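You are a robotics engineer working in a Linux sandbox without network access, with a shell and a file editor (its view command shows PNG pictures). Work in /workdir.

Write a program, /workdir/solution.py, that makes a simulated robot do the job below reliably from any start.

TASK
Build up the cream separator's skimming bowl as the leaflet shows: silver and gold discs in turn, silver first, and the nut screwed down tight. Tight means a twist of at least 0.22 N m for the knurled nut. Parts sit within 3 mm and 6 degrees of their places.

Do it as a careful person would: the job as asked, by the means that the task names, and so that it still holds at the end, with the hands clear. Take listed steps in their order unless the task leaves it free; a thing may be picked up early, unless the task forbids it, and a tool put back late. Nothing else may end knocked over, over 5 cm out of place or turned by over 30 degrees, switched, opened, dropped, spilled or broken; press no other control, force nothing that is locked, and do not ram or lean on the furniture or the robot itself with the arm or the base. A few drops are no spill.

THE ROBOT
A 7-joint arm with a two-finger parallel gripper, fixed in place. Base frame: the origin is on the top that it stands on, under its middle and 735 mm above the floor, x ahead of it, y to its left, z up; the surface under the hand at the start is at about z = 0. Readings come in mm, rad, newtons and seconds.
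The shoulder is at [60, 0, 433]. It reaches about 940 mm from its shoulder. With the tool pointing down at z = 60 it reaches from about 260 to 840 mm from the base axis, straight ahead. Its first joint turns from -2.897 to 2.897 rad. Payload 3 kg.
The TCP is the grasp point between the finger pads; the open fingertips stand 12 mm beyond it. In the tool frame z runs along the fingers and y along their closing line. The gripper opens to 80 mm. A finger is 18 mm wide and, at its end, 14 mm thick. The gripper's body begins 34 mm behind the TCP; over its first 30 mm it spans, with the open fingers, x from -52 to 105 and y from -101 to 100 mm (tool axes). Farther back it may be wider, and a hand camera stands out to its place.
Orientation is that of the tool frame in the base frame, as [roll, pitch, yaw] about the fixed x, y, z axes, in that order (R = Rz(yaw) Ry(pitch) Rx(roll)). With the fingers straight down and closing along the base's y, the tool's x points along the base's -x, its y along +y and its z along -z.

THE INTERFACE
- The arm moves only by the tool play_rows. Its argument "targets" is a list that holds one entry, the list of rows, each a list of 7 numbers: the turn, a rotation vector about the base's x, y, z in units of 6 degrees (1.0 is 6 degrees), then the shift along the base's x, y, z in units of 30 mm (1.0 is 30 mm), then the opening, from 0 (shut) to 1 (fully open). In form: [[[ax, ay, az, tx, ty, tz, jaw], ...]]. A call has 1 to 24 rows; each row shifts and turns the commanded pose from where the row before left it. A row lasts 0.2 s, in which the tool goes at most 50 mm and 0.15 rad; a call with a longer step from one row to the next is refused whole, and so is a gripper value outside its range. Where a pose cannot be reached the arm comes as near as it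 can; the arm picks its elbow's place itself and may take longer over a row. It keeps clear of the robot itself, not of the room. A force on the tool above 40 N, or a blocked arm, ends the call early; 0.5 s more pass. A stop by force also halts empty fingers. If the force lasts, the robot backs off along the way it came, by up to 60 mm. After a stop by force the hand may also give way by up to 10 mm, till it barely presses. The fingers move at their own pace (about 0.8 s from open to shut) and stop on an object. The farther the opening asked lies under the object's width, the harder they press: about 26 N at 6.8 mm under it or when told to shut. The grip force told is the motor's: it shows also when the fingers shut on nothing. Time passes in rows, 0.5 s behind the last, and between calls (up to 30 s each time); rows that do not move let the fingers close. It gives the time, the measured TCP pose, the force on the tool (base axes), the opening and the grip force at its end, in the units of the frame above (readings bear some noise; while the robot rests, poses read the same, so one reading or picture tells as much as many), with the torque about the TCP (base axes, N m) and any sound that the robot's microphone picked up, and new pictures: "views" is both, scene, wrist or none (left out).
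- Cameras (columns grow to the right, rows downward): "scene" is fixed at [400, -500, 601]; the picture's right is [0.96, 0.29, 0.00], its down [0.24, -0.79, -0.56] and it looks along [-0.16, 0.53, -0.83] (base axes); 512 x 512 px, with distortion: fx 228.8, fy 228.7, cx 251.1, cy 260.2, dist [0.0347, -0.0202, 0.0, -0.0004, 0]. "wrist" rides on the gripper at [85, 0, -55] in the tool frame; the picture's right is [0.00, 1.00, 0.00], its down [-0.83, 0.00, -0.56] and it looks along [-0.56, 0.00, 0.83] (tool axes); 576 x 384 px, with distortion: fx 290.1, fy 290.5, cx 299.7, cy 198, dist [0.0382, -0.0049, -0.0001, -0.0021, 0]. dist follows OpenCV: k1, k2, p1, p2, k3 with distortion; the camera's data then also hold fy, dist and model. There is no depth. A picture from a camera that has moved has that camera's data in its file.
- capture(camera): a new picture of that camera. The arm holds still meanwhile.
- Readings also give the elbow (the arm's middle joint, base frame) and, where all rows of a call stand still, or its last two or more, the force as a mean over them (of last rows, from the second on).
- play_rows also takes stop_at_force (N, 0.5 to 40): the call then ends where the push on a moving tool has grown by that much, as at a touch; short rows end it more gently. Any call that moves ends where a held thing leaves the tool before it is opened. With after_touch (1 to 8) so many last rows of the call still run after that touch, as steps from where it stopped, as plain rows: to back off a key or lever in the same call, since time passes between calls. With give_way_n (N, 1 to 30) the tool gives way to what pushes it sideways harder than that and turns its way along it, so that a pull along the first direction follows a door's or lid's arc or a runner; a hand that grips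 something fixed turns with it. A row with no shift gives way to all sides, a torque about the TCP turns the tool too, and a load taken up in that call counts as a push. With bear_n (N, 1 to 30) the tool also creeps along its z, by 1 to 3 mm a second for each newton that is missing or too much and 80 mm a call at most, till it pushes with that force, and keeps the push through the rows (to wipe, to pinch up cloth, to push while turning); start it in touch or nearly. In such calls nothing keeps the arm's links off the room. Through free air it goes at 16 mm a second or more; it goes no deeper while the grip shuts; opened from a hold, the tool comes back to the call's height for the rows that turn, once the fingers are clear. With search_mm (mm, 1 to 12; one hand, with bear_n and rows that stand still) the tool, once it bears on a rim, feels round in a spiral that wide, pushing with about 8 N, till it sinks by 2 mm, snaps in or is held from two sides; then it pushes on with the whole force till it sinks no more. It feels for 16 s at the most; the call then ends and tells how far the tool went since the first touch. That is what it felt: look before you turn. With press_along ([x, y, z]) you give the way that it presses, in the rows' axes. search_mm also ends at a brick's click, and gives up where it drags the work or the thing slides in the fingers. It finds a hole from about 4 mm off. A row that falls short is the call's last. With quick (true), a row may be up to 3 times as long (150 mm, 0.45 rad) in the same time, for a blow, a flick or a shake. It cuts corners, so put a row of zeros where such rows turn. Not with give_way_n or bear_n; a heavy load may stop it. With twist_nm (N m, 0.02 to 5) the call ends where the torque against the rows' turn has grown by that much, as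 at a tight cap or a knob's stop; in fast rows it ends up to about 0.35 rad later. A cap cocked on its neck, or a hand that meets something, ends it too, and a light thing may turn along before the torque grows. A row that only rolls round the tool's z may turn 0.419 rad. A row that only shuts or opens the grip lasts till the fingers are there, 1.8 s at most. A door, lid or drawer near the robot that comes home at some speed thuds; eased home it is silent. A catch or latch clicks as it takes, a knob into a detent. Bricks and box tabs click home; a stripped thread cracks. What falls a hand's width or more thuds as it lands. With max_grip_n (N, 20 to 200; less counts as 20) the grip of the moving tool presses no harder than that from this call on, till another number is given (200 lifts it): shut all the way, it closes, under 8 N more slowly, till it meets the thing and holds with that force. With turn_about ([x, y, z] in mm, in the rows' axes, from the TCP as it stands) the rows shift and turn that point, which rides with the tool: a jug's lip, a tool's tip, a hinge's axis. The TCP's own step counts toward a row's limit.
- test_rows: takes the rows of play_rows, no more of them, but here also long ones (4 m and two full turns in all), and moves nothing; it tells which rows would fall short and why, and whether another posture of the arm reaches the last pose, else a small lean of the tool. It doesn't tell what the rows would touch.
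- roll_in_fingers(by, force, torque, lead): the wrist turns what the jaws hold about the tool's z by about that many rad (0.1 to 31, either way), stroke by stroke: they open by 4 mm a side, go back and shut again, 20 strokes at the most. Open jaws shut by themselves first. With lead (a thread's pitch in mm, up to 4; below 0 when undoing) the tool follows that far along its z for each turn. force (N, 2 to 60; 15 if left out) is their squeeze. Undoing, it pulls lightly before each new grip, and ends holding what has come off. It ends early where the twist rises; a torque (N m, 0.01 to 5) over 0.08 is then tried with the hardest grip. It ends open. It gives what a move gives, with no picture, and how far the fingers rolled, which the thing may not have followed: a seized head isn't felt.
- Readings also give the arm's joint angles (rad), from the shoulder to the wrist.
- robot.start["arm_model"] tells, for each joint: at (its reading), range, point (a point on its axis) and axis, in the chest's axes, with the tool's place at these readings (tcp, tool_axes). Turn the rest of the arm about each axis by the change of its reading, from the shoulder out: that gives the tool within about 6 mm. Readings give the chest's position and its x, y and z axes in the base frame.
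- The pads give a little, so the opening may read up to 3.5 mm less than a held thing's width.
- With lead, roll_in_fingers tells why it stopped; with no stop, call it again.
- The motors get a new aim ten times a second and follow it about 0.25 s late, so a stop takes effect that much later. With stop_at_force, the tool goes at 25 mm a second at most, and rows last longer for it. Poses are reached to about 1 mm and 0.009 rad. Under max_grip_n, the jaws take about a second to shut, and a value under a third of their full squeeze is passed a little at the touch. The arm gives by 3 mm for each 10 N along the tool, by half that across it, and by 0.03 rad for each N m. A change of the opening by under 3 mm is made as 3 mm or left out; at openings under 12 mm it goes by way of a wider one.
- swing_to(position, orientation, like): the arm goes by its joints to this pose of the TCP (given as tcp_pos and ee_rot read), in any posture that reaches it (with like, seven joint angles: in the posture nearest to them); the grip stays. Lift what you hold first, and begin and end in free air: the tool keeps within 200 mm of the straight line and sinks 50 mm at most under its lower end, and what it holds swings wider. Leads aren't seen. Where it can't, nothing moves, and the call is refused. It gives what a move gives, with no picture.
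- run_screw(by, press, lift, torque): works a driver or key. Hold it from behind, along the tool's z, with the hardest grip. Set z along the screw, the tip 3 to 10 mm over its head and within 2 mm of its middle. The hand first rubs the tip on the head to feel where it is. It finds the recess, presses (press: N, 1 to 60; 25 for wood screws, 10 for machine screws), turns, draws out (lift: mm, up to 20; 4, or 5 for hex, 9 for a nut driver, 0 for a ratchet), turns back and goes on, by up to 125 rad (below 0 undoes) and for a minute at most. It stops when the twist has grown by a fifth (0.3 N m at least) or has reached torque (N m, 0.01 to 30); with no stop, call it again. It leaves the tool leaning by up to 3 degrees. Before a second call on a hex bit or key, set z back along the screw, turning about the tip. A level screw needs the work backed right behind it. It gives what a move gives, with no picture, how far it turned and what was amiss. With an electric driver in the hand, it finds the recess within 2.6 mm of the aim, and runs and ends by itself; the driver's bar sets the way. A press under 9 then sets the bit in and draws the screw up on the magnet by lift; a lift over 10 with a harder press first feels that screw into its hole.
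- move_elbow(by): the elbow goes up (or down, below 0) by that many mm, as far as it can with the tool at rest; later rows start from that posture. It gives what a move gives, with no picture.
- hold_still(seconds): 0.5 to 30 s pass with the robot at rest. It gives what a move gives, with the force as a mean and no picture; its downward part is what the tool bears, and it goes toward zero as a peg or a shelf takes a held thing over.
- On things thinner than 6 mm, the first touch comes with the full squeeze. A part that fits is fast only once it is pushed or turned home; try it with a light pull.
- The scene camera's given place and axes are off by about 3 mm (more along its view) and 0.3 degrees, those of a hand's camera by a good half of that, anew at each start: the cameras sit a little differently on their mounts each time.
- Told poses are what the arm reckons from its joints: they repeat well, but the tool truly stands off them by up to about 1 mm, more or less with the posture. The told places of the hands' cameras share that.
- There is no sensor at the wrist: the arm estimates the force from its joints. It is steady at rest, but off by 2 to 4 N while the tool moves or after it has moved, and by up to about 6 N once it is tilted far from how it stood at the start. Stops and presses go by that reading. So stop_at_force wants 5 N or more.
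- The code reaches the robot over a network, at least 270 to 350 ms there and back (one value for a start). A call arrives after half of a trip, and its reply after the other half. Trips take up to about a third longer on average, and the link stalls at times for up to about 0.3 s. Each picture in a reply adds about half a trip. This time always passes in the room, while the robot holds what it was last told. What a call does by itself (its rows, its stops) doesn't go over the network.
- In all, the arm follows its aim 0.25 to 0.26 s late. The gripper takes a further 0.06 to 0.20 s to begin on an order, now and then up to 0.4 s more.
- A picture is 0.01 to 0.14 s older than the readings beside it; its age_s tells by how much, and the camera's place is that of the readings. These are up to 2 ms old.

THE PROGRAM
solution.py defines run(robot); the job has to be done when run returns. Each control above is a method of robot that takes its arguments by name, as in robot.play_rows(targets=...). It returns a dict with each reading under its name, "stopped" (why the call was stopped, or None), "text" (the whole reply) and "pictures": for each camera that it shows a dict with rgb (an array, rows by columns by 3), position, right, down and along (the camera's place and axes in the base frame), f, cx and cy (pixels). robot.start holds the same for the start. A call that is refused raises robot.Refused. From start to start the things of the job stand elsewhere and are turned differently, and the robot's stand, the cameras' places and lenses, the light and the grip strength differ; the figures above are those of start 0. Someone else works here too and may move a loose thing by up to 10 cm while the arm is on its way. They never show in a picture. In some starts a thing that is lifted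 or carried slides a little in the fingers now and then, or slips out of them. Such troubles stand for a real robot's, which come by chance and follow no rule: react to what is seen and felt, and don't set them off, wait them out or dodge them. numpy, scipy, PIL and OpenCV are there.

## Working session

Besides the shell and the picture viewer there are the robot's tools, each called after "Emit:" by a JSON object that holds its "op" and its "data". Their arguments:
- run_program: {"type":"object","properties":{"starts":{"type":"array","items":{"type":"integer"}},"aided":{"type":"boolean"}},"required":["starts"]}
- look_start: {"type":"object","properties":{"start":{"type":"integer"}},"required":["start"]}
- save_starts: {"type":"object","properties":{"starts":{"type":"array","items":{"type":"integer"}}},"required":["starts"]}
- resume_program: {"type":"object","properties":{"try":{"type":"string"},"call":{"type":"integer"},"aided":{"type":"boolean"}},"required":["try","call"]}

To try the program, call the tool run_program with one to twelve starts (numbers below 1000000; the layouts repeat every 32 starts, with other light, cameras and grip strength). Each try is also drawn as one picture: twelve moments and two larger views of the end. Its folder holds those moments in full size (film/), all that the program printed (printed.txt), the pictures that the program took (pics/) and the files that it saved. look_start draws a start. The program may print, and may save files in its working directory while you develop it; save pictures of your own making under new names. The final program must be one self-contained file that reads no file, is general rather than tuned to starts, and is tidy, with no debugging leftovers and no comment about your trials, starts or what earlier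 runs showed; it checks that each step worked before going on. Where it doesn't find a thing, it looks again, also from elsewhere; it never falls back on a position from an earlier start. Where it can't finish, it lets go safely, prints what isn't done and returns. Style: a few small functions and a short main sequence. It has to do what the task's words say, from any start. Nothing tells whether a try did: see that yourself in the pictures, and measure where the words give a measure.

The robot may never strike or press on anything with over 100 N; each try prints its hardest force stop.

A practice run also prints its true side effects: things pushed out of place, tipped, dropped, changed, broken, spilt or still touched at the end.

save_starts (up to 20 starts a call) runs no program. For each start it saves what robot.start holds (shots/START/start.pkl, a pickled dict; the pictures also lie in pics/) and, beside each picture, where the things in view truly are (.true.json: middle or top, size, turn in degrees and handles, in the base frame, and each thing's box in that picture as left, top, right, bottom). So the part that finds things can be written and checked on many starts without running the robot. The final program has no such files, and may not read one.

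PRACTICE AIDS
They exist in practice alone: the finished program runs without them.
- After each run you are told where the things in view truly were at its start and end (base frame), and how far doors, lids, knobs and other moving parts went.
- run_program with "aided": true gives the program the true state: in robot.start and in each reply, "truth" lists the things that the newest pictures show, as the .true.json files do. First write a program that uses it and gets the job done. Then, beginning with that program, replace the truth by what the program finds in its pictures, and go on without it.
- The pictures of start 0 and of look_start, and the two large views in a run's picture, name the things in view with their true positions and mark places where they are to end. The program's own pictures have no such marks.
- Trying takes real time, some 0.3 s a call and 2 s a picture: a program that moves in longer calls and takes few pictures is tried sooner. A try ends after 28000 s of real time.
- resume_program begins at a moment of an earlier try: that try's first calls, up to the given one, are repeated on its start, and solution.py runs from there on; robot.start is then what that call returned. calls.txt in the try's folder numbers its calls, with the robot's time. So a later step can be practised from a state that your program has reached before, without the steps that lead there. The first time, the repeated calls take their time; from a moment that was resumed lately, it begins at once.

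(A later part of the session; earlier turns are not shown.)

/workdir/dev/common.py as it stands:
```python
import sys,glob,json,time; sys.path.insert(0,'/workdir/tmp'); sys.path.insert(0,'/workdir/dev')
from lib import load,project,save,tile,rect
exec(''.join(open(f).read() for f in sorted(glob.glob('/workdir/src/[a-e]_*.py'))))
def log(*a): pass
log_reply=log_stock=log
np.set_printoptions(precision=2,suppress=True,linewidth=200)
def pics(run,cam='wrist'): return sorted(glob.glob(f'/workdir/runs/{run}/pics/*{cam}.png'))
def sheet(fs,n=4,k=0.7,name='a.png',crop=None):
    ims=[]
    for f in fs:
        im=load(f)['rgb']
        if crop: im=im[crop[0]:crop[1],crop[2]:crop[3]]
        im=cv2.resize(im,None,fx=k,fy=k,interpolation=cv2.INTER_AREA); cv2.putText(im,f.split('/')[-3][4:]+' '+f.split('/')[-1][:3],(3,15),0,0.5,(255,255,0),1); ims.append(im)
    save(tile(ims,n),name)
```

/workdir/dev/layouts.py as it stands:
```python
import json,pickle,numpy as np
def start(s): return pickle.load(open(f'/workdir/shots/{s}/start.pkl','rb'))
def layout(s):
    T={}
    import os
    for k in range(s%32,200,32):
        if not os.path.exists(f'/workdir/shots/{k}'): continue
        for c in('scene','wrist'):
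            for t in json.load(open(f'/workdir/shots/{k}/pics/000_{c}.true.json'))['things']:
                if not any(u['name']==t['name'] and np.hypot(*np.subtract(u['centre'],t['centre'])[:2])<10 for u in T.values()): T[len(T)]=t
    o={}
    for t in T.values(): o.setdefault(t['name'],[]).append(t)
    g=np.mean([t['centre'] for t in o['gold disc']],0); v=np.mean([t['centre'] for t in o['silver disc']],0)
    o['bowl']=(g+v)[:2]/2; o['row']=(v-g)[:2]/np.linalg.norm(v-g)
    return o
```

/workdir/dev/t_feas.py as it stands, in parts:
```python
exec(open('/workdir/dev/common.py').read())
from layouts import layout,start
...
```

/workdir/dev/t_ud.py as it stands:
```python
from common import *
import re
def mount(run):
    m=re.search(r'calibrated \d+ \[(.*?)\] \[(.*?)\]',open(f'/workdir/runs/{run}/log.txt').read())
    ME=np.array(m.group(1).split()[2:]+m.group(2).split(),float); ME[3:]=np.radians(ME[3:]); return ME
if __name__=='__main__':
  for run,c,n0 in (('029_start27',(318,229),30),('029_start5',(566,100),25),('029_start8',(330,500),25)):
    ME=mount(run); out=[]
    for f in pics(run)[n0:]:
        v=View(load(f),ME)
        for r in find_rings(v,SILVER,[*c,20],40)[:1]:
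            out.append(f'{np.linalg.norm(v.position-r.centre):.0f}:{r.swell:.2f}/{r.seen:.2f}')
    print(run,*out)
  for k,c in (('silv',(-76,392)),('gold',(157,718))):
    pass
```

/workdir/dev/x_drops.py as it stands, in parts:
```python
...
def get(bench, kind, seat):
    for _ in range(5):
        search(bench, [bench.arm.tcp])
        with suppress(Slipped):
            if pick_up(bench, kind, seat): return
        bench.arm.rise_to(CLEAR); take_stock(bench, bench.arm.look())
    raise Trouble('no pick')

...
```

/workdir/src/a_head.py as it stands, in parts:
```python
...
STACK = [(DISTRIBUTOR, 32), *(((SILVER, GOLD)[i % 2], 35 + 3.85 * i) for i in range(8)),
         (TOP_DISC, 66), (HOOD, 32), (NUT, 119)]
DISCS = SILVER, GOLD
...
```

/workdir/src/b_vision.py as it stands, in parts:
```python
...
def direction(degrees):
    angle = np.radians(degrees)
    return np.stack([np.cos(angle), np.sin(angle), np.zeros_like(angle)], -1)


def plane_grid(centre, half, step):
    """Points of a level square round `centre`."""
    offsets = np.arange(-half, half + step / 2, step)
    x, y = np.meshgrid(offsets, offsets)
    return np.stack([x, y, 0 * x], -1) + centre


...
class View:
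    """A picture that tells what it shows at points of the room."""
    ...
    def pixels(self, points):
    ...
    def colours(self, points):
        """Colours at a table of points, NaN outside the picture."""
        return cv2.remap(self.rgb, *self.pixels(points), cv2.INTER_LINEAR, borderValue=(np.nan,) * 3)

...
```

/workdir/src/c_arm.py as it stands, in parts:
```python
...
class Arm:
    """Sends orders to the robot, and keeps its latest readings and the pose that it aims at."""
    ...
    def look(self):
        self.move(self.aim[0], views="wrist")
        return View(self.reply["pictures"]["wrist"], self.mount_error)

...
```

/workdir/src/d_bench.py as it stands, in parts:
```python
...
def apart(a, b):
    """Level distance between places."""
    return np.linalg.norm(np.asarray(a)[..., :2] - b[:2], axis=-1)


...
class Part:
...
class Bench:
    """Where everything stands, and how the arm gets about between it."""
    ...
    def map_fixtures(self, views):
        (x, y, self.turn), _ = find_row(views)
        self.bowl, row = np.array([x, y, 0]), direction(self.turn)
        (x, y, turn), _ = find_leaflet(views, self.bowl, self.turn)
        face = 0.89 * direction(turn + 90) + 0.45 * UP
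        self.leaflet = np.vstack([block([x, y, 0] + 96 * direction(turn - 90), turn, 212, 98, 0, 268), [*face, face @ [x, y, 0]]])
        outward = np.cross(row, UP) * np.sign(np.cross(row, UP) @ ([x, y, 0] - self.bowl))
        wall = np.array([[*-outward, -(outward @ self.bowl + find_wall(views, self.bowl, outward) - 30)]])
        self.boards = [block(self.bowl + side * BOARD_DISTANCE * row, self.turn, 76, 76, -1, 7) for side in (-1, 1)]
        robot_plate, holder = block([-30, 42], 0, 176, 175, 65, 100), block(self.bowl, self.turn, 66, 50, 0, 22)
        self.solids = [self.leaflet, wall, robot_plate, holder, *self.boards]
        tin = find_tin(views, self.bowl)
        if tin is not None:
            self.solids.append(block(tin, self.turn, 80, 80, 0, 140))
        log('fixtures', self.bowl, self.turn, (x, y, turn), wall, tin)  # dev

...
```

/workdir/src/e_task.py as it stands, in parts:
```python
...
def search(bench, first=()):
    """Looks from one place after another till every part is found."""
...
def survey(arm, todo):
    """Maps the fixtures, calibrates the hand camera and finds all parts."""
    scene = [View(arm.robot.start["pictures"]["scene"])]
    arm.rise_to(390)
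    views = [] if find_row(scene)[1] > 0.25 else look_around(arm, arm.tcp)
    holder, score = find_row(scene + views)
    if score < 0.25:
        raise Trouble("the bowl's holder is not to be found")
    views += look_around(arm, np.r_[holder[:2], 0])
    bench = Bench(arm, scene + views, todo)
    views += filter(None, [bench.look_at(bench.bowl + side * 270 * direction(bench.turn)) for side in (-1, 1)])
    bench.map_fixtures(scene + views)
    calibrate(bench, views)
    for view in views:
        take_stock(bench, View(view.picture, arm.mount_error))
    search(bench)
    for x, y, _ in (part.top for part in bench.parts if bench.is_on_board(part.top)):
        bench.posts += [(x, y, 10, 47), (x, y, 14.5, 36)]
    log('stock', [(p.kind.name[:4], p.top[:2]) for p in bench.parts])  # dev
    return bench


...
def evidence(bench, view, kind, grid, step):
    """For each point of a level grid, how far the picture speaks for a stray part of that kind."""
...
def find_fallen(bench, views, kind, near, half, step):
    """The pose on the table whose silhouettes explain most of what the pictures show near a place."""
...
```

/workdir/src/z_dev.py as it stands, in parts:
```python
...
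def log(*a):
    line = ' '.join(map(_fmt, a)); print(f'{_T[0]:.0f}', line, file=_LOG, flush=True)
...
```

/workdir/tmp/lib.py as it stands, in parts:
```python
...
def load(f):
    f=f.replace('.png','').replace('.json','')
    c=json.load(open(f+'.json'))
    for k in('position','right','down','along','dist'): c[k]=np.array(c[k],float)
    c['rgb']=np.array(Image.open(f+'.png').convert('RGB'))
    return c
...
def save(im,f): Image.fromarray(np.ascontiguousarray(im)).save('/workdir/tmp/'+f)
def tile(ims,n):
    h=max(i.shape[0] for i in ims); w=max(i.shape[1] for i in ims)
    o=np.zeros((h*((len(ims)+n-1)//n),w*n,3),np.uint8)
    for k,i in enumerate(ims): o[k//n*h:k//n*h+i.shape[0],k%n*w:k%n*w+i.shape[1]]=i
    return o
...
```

```bash
cd /workdir && cat > dev/dr.py <<'EOF'
import sys,glob,re
only=len(sys.argv)>2
for d in sorted(glob.glob(f'/workdir/runs/{sys.argv[1]}_*')):
    print('==',d.split('/')[-1],open(d+'/printed.txt').read().strip().split('\n')[-1][:110])
    ev=[]; t0=0; head=''
    for l in open(d+'/log.txt'):
        l=l.strip(); w=l.split()
        if len(w)<2: continue
        if 'SLIPPED (test)' in l: head=f'{w[0]} {w[3][:4]}'; ev=[]; t0=int(w[0])
        elif w[1]=='SLIPPED': ev.append('slip!')
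        elif w[1]=='LANDED': head+=' '+re.sub(r'\.00','',l.split('LANDED')[1])[:60]
        elif w[1]=='CANDIDATE' and float(w[-1])>0.3: ev.append('c')
        elif w[1]=='FALLEN': m=re.search(r'\] (\S+) (\S+) (\S+)',l); ev.append(f'F{float(m.group(1)):.0f}/{float(m.group(3)):.1f}')
        elif w[1]=='WAY': ev.append('>'+re.search(r'-> (\S+)',l).group(1))
        elif w[1] in('TAKEN','PUT') and 'stopped' in l: ev.append(w[1][0]+'!')
        elif w[1]=='PUSH': ev.append('push')
        elif 'passed its limit' in l and w[1]=='.': ev.append('40N')
        elif w[1]=='RESULT':
            if not only or w[2]!='ok' or ev: print(' ',head,' '.join(ev)[:90],'=>',' '.join(w[2:])[:22],int(w[0])-t0,'s')
            head=''; ev=[]
EOF
python dev/dr.py 031 1
```

```text
== 031_start0 IndexError: pop from empty list
  80 hood  (((441 36 36) 90)) c F114/0.7 >15 => ok 98 s
  445 silv  (((482 -270 10) 180)) c F180/0.8 >55 => ok 108 s
== 031_start15 hoo- nut- top+ top+ dis+ dis- sil+ sil+
  83 hood  (((61 367 34) 113)) c c c => fail a hood is not to  224 s
  332 nut  ()  => fail no pick 55 s
  435 top  () c F115/1.0 >30 => ok 98 s
  594 dist  () c F105/0.6 F105/0.5 F105/0.6 F105/0.6 F105/0.6 c F105/0.6 F105/0.6 F105/0.6 F105/0.6 F105/ => fail a distributor is  1163 s
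== 031_start2 hoo+ hoo+ nut+ nut+ top+ top+ dis- sil-
  81 hood  (((446 506 34) 115)) c F114/0.7 >15 => ok 101 s
  186 hood  (((209 420 34) 115)) c F114/0.7 >15 => ok 103 s
  331 nut  (((235 386 16) 90)) c F90/0.8 F90/0.8 F90/0.8 >90 F90/0.8 >10 => ok 205 s
  737 dist  (((259 596 24) 93)) c F105/0.4 c F105/0.4 F105/0.4 F105/0.4 F105/0.4 F105/0.4 c F105/0.4 F105/0.4 F105/0.4 F10 => fail a distributor is  867 s
   c F180/0.2 c F180/0.0 c F180/0.2 c F180/0.2 c F180/0.2 c F180/0.2 c c F180/0.2 c F180/0.2  => fail a silver disc is  1253 s
== 031_start25 hoo- nut+ nut- top+ top+ dis- sil-
  81 hood  (((556 741 34) 114)) c c c c c c c c => fail a hood is not to  208 s
  336 nut  (((552 510 13) 38)) c F0/0.5 c F0/0.5 c F0/0.5 c F0/0.5 c F0/0.5 c F0/0.5 c c F0/0.5 c F0/0.5 c F0/0.5 => fail a nut is not to b 416 s
  858 dist  (((331 646 24) 93)) c c c F105/0.4 c F105/0.5 F105/0.5 F105/0.5 F105/0.5 F105/0.5 c c c c c F105/0.4 F105/0.4  => fail a distributor is  557 s
    => fail no pick 632 s
== 031_start31 hoo+ hoo+ nut+ nut- top- dis- sil-
  84 hood  (((742 102 36) 90)) c F114/0.7 >27 => ok 100 s
  187 hood  (((658 258 34) 115)) c F114/0.7 >27 => ok 102 s
  330 nut  (((548 -21 17) 90)) c F90/0.6 >90 F90/0.7 >25 => ok 156 s
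  490 nut  ()  => fail no pick 56 s
  569 top  (((488 221 22) 12))  => fail no pick 55 s
  650 dist  (((467 224 18) 105)) c F105/0.6 >0 T! F105/0.6 >0 T! F105/0.6 >0 T! F105/0.6 >0 T! F105/0.6 >0 T! c F105/0.6 >0 => fail a distributor is  1080 s
  1756 silv  (((680 242 10) 180)) c F180/0.8 >55 T! F180/0.8 >55 T! F180/0.8 >55 T! F180/0.8 >55 T! F180/0.8 >55 T! c F180/0 => fail a silver disc is  2300 s
== 031_start5 hoo+ hoo- nut- top+ top+ dis+ dis+ sil+ sil+
  111 hood  (((697 -93 34) 113)) F114/0.1 => fail a hood is not to  240 s
  374 nut  (((291 -199 21) 0))  => fail no pick 18 s
  436 top  (((499 186 16) 180)) c F180/0.8 >115 F115/1.0 >30 T! F115/1.0 >30 T! F115/1.0 >30 T! F115/1.0 >30 T! c F115/1.0 => ok 399 s
  972 silv  (((557 84 10) 0)) >0 slip! => ok 81 s
```

```bash
cd /workdir && show(){ awk -v a=$2 -v b=$3 '$1>=a && $1<=b' runs/031_start$1/log.txt | grep -v "^[0-9]* \. at.*[^d] \[[-0-9. ]*\]$\| plan " | cut -c1-170 | head -${4:-9}; echo; }; show 15 333 387; show 31 491 546; show 31 570 624; show 5 376 392; show 25 1400 1493
```

```text
334 LANDED ()
338 new nut [544.48 362.46 17.0]
342 again nut [544.48 362.46 17.0] [544.89 362.45 17.0] 0.56 0.11 True None
349 new nut [544.38 362.46 17.0]
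353 again nut [544.38 362.46 17.0] [544.65 362.3 17.0] 0.57 0.10 True None
359 new nut [544.29 362.09 17.0]
363 again nut [544.29 362.09 17.0] [545.1 362.43 17.0] 0.55 0.11 True None
370 new nut [544.25 362.43 17.0]
374 again nut [544.25 362.43 17.0] [545.08 362.55 17.0] 0.57 0.09 True None

492 LANDED ()
496 new nut [534.04 234.88 17.0]
500 again nut [534.04 234.88 17.0] [533.83 234.88 17.0] 0.57 0.17 True None
506 new nut [533.9 235.19 17.0]
510 again nut [533.9 235.19 17.0] [534.03 235.11 17.0] 0.58 0.19 True None
517 new nut [534.23 235.03 17.0]
521 again nut [534.23 235.03 17.0] [534.03 234.93 17.0] 0.57 0.19 True None
528 new nut [533.97 234.92 17.0]
532 again nut [533.97 234.92 17.0] [533.91 235.08 17.0] 0.57 0.20 True None

572 LANDED (((488.00 221.00 22.00) 12))
575 new top disc [486.65 220.15 32.5]
579 again top disc [486.65 220.15 32.5] [484.79 222.37 32.5] 0.35 -0.11 True (top disc (488.00 221.00 22.00) 12 (-2.00 46.00))
586 new top disc [486.52 219.87 32.5]
590 again top disc [486.52 219.87 32.5] [484.69 221.61 32.5] 0.39 -0.17 True (top disc (488.00 221.00 22.00) 12 (-2.00 46.00))
596 new top disc [486.67 219.84 32.5]
600 again top disc [486.67 219.84 32.5] [484.83 222.05 32.5] 0.35 -0.00 True (top disc (488.00 221.00 22.00) 12 (-2.00 46.00))
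606 new top disc [486.67 220.32 32.5]
610 again top disc [486.67 220.32 32.5] [484.73 221.54 32.5] 0.40 -0.17 True (top disc (488.00 221.00 22.00) 12 (-2.00 46.00))

377 LANDED (((291.00 -199.00 21.00) 0))
380 new nut [291.93 -200.23 17.0]
383 new nut [291.95 -200.14 17.0]
386 new nut [291.86 -200.23 17.0]
388 new nut [291.92 -200.33 17.0]
390 new nut [291.87 -200.16 17.0]
392 new nut [291.88 -200.19 17.0]
392 RESULT fail no pick

1403 CANDIDATE distributor [554.97 758.43 40.0] 0 0 1.00
1408 CANDIDATE distributor [603.57 752.9 16.64] 105 0 0.76
1415 CANDIDATE distributor [219.7 194.1 16.64] 105 176 0.18
1415 RESULT fail a distributor is not to be found, or cannot be stood up
1423 again silver disc [284.44 689.01 46.0] [284.7 686.52 46.0] 1.00 0.33 True (silver disc (285.00 685.00 36.00) 0 (26.00 46.00))
1432 new silver disc [284.86 686.4 46.0]
1435 again silver disc [284.86 686.4 46.0] [285.06 686.61 46.0] 1.00 0.30 True (silver disc (285.00 685.00 36.00) 0 (26.00 46.00))
1444 new silver disc [285.06 686.46 46.0]
1448 again silver disc [285.06 686.46 46.0] [285.14 686.67 46.0] 1.00 0.31 True (silver disc (285.00 685.00 36.00) 0 (26.00 46.00))
```

```bash
cd /workdir/dev && cat > look.py <<'EOF'
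# usage: look.py name run:t:x,y ...   shows, for each, the wrist picture nearest after time t that has the point in view
from common import *
from t_ud import mount
import re
def times(run):
    out={}
    for l in open(f'/workdir/runs/{run}/calls.txt'):
        pass
    return out
def pick(run,t0,t1,c,n):
    ME=mount(run); r=[]
    for f in pics(run):
        p=load(f); 
        if not t0<=p.get('t',T(run,f))<=t1: continue
        v=View(p,ME); u,w=v.pixels(np.array(c,float))
        if 30<u<546 and 25<w<290: r.append((np.linalg.norm(v.position-c),f,v))
    return sorted(r,key=lambda x:x[0])[:n]
if __name__=='__main__':
    print(open('/workdir/runs/031_start5/calls.txt').read()[:600]); print(pics('031_start5')[:3],len(pics('031_start5'))); print(json.load(open(pics('031_start5')[3].replace('.png','.json'))).keys())
EOF
python look.py
```

```text
1 1.5 s play_rows
2 4.9 s swing_to
3 5.9 s play_rows
4 9.4 s swing_to
5 10.4 s play_rows
6 13.9 s swing_to
7 14.9 s play_rows
8 19.1 s swing_to
9 20.1 s play_rows
10 22.9 s swing_to
11 23.9 s play_rows
12 31.7 s swing_to
13 32.7 s play_rows
14 38.7 s swing_to
15 39.7 s play_rows
16 42.4 s swing_to
17 43.4 s play_rows
18 45.1 s swing_to
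19 46.5 s swing_to
20 48.1 s swing_to
21 49.1 s play_rows
22 61.5 s swing_to
23 62.5 s play_rows
24 67.1 s swing_to
25 68.1 s play_rows
26 71.1 s play_rows
27 73.3 s swing_to
28 74.3 s play_rows
29 79.0 s play_rows
30 81.0 s play_rows
31 82.1 s play_rows
32 84.2
['/workdir/runs/031_start5/pics/000_wrist.png', '/workdir/runs/031_start5/pics/003_wrist.png', '/workdir/runs/031_start5/pics/006_wrist.png'] 145
dict_keys(['position', 'right', 'down', 'along', 'f', 'cx', 'cy', 'fy', 'dist', 'model', 'age_s'])
```

```bash
cd /workdir/dev && cat > look.py <<'EOF'
# usage: look.py run:t0:t1:x:y ...   shows the nearest wrist pictures between those times that have the point in view
from common import *
from t_ud import mount
import re
def timed(run):
    log=[l for l in open(f'/workdir/runs/{run}/log.txt')]
    at=[(int(l.split()[0]),np.array(re.search(r'at \[(.*?)\]',l).group(1).split(','),float)) for l in log if l.split()[1]=='.']
    out=[]; i=0
    for f in pics(run):
        p=load(f); R=np.array([p['right'],p['down'],p['along']]); z=-0.56*R[1]+0.83*R[2]; x=-0.83*R[1]-0.56*R[2]; tcp=p['position']-85*x+55*z
        while i<len(at)-1 and np.linalg.norm(at[i][1]-tcp)>4: i+=1
        out.append((at[i][0],f,p))
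    return out
def pick(run,t0,t1,c,n):
    ME=mount(run); r=[]
    for t,f,p in timed(run):
        if not t0<=t<=t1: continue
        v=View(p,ME); u,w=v.pixels(np.array(c,float))
        if 20<u<556 and 15<w<290: r.append((np.linalg.norm(v.position-c),f,v))
    return sorted(r,key=lambda x:x[0])[:n]
if __name__=='__main__':
    ims=[]
    for a in sys.argv[1:]:
        run,t0,t1,x,y=a.split(':'); c=[float(x),float(y),25]
        got=pick(run,int(t0),int(t1),c,30); print(a,len(got))
        for d,f,v in (got[:1]+got[len(got)//2:][:1]):
            im=v.picture['rgb'].copy(); cv2.circle(im,tuple(int(k) for k in v.pixels(np.array(c))),int(60*290/d),(255,255,0),1)
            cv2.putText(im,a+' '+f[-13:-10],(3,15),0,0.5,(255,255,0),1); ims.append(im)
    save(tile(ims,2),'a.png')
EOF
python look.py 031_start15:84:307:61:367 031_start25:82:290:556:741 031_start5:112:351:697:-93
```

```text
031_start15:84:307:61:367 6
031_start25:82:290:556:741 7
031_start5:112:351:697:-93 10
```

View /workdir/tmp/a.png

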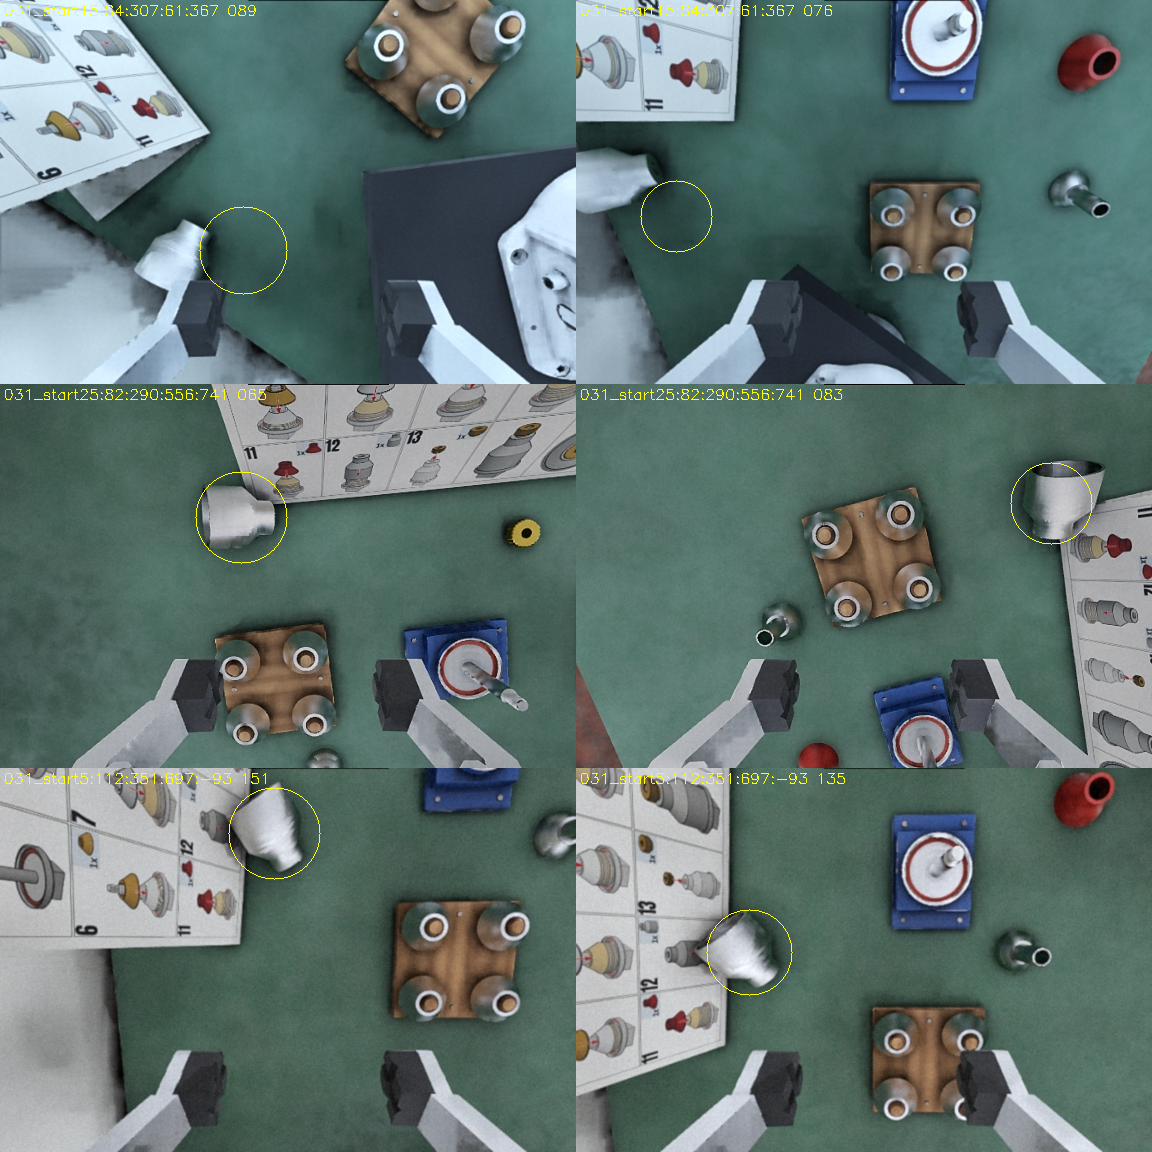

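```bash
cd /workdir/dev && cat > rebench.py <<'EOF'
exec(open('/workdir/dev/look.py').read().split("if __name__")[0].replace('from common import *',"exec(open('/workdir/dev/common.py').read())"))
from layouts import start
class Rb: pass
def nums(s): return np.array(re.findall(r'-?\d+\.?\d*',s),float)
def rebench(run,without=()):
    r=Rb(); r.start=start(int(run.split('start')[1])%32); arm=Arm(r); L=open(f'/workdir/runs/{run}/log.txt').read()
    fx=re.findall(r'fixtures (.*)',L)[-1]; n=nums(fx); g=globals(); keep={k:g[k] for k in('find_row','find_leaflet','find_wall','find_tin')}
    g['find_row']=lambda v:((n[0],n[1],n[3]),1); g['find_leaflet']=lambda *a:(tuple(n[4:7]),1); g['find_wall']=lambda *a:450; g['find_tin']=lambda *a:(n[11:14] if len(n)>12 else None)
    b=Bench(arm,[],list(STACK)); g.update(keep); b.solids[1]=n[7:11][None]
    b.bowl[:2]=nums(re.search(r'calibrated \d+ \[(.*?)\]',L).group(1))[:2]; arm.mount_error=mount(run)
    K={k.name[:4]:k for k,_ in STACK}
    for name,xy in re.findall(r'\((\w+) +\[(.*?)\]\)',re.search(r'stock (.*)',L).group(1)):
        k=K[name.ljust(4)] if name.ljust(4) in K else K[name]; p=Part(k,np.r_[nums(xy),k.rests_at+k.height])
        if k in DISCS: b.posts+=[(*p.top[:2],10,47),(*p.top[:2],14.5,36)]
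        if k not in without: b.parts.append(p)
    return b
EOF
cat > t_ev.py <<'EOF'
exec(open('rebench.py').read())
ims=[]
for a in sys.argv[1:]:
    run,t0,t1,x,y,kind=a.split(':'); kind=globals()[kind]; c=np.array([float(x),float(y),25]); b=rebench(run,[kind])
    got=pick(run,int(t0),int(t1),c,30); out=[]
    for i,(d,f,v) in enumerate(got[:8]):
        fl=find_fallen(b,[v],kind,v.position,360,4); out.append(f'{apart(fl.middle,c):.0f}/{fl.lean}/{fl.fit:.2f}')
        if i in(0,len(got)//2):
            grid=plane_grid(c,150,1)
            ims+=[np.uint8(np.clip(np.nan_to_num(v.colours(grid)),0,255)),np.uint8(np.dstack([(evidence(b,v,kind,grid,1)+0.6)*150]*3))]
    print(a,*out)
save(tile(ims,4),'a.png')
EOF
python t_ev.py 031_start15:84:307:58:457:HOOD 031_start25:82:290:556:741:HOOD 031_start5:112:351:697:-93:HOOD
```

```text
031_start15:84:307:58:457:HOOD 2/114/0.34 1/114/0.34 3/114/0.31 2/114/0.26 296/114/0.03
031_start25:82:290:556:741:HOOD 14/0/0.78 15/114/0.59 15/114/0.57 15/114/0.48 21/114/0.32 24/114/0.33 8/114/0.60
031_start5:112:351:697:-93:HOOD 21/114/0.07 19/114/0.07 19/114/0.08 16/114/0.01 30/114/0.01 23/114/0.01 334/180/0.01 8/114/0.01
```

View /workdir/tmp/a.png

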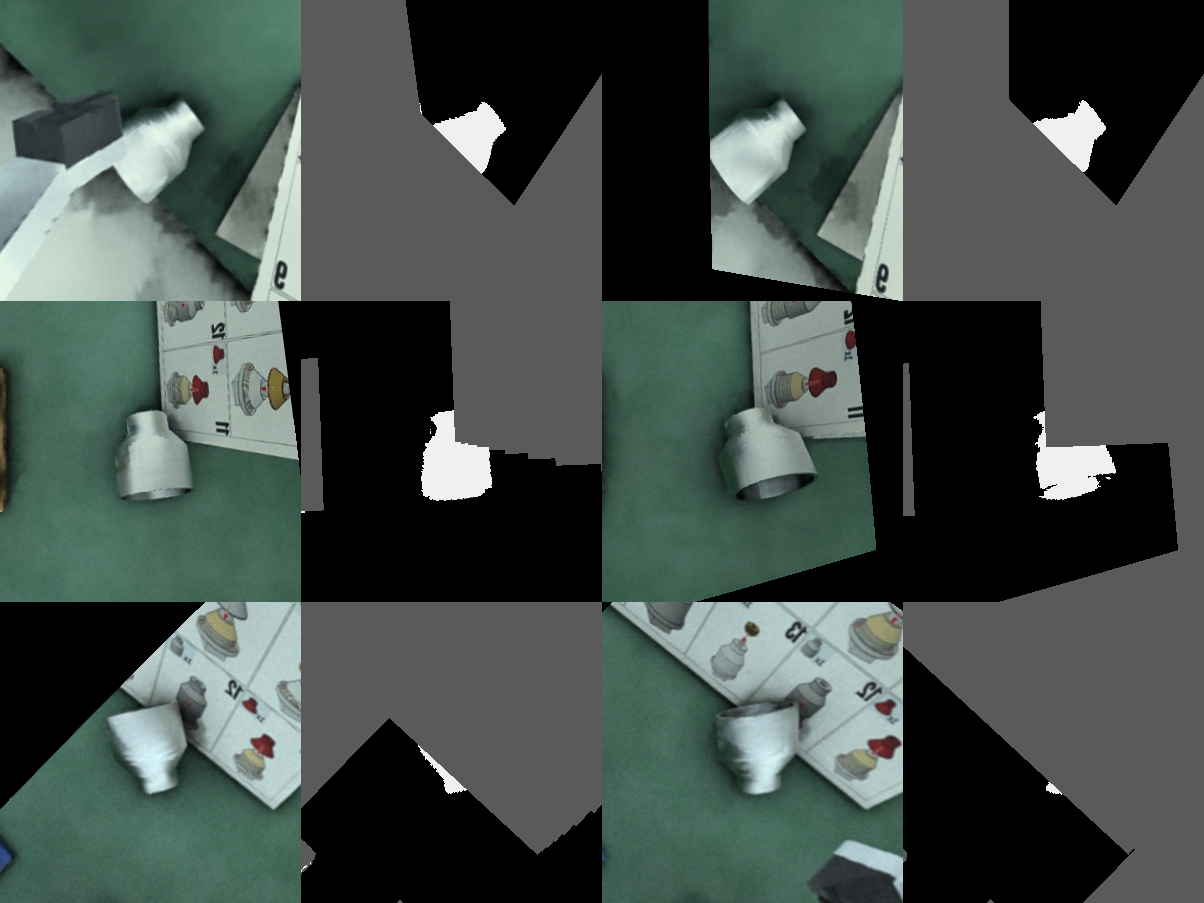

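```bash
cd /workdir/dev && cat > t_lf.py <<'EOF'
exec(open('rebench.py').read())
from layouts import layout
for d in sorted(glob.glob('/workdir/runs/0[23][169]_*')):
    run=d.split('/')[-1]; s=int(run.split('start')[1]); L=layout(s).get('skimming bowl leaflet')
    if not L: continue
    out=[]
    for fx in re.findall(r'fixtures (.*)',open(d+'/log.txt').read()):
        n=nums(fx); c=np.array(L[0]['centre'],float); c[2]=0; mine=np.r_[n[4:6],0]+96*direction(n[6]-90)
        out.append(f'along {(mine-c)@direction(n[6]):.0f} back {(mine-c)@direction(n[6]-90):.0f} turn {(n[6]-L[0]["yaw"]+90)%180-90:.1f}')
    print(run,' | '.join(out))
EOF
python t_lf.py
```

```text
021_start1 along -2 back -0 turn -1.1 | along -3 back -0 turn -0.7
021_start19 along -3 back 2 turn -0.1 | along -4 back 2 turn -0.4
026_start0 along -3 back -1 turn 0.1 | along 0 back -2 turn 0.2
026_start15 along -1 back -3 turn 0.5 | along 1 back 0 turn -0.7
026_start2 along 2 back 1 turn -0.2 | along 1 back 1 turn -0.4
026_start27 along -1 back -1 turn 0.4 | along -1 back -1 turn 0.2
026_start3 along 0 back -1 turn -0.1 | along 0 back -1 turn -0.2
026_start31 along -3 back 3 turn 0.0 | along -2 back 2 turn 0.4
026_start4 along -1 back 0 turn 0.4 | along 0 back -2 turn 0.5
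026_start5 along 3 back -3 turn -0.6 | along 2 back -2 turn -0.3
026_start9 along -5 back -2 turn 0.0 | along -4 back -2 turn 0.1
029_start27 along -0 back -1 turn 0.5 | along -0 back -1 turn 0.2
029_start5 along 2 back -3 turn -0.6 | along 2 back -3 turn -0.5
029_start8 along 0 back -0 turn -0.1 | along -1 back 2 turn -0.3
031_start0 along -2 back -2 turn -0.1 | along -2 back -2 turn -0.1
031_start15 along -1 back -3 turn 0.5 | along 1 back 0 turn -0.4
031_start2 along 2 back 1 turn -0.8 | along 0 back 1 turn -0.4
031_start31 along -4 back 2 turn -0.5 | along -3 back 1 turn 0.4
031_start5 along 2 back -3 turn -0.6 | along 1 back -3 turn -0.2
```

```bash
cd /workdir && grep -h "fixtures" runs/031_start5/log.txt runs/031_start15/log.txt runs/031_start25/log.txt runs/026_*/log.txt | cut -c1-170 | awk 'NR%2==0'
```

```text
24 fixtures [461.02 -0.16 0.0] 43.63 (629.56 -140.23 42.75) [[-0.69 0.72 -0.0 -753.22]] [271.02 -720.16 50.0]
27 fixtures [456.99 281.25 0.0] 44.82 (406.37 483.66 213.55) [[0.7 -0.71 0.0 -297.35]] [596.99 871.25 50.0]
26 fixtures [328.91 480.03 0.0] 87.89 (558.09 518.43 87.85) [[-1.0 0.04 -0.0 -746.03]] [698.91 -159.97 50.0]
25 fixtures [381.05 -225.06 0.0] 0.09 (383.16 -422.94 -2.84) [[-0.0 1.0 -0.0 -650.69]] [-248.95 -595.06 50.0]
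27 fixtures [455.71 279.73 0.0] 45.27 (405.42 483.05 213.28) [[0.71 -0.7 0.0 -298.13]] [605.71 869.73 50.0]
26 fixtures [338.4 433.26 0.0] 90.49 (530.93 431.21 82.55) [[-1.0 -0.01 0.0 -772.06]] [698.4 -206.74 50.0]
27 fixtures [226.36 427.43 0.0] 88.76 (444.56 497.78 83.92) [[-1.0 0.02 -0.0 -652.03]] [566.36 -162.57 50.0]
27 fixtures [329.08 478.66 0.0] 87.81 (556.64 517.31 88.01) [[-1.0 0.04 -0.0 -745.55]] [689.08 -151.34 50.0]
29 fixtures [536.71 282.59 0.0] 43.79 (723.02 173.26 41.06) [[-0.69 0.72 -0.0 -607.42]] [356.71 -397.41 50.0]
30 fixtures [326.26 132.16 0.0] 91.02 (535.05 50.89 89.17) [[-1.0 -0.02 0.0 -758.55]] [686.26 -507.84 50.0]
30 fixtures [333.4 223.91 0.0] 89.93 (543.82 164.18 88.77) [[-1.0 0.0 -0.0 -753.12]] [693.4 -416.09 50.0]
27 fixtures [617.14 140.36 0.0] 44.60 (781.87 22.10 42.42) [[-0.7 0.71 -0.0 -758.36]] [437.14 -569.64 50.0]
28 fixtures [281.63 328.75 0.0] 88.40 (486.83 340.34 84.52) [[-1.0 0.03 -0.0 -702.35]] [651.63 -321.25 50.0]
26 fixtures [466.55 5.64 0.0] 44.76 (630.71 -139.63 42.74) [[-0.7 0.71 -0.0 -749.51]] [276.55 -714.36 50.0]
24 fixtures [499.47 43.49 0.0] 44.80 (643.27 13.42 38.13) [[-0.7 0.71 -0.0 -741.09]] [299.47 -676.51 50.0]
```

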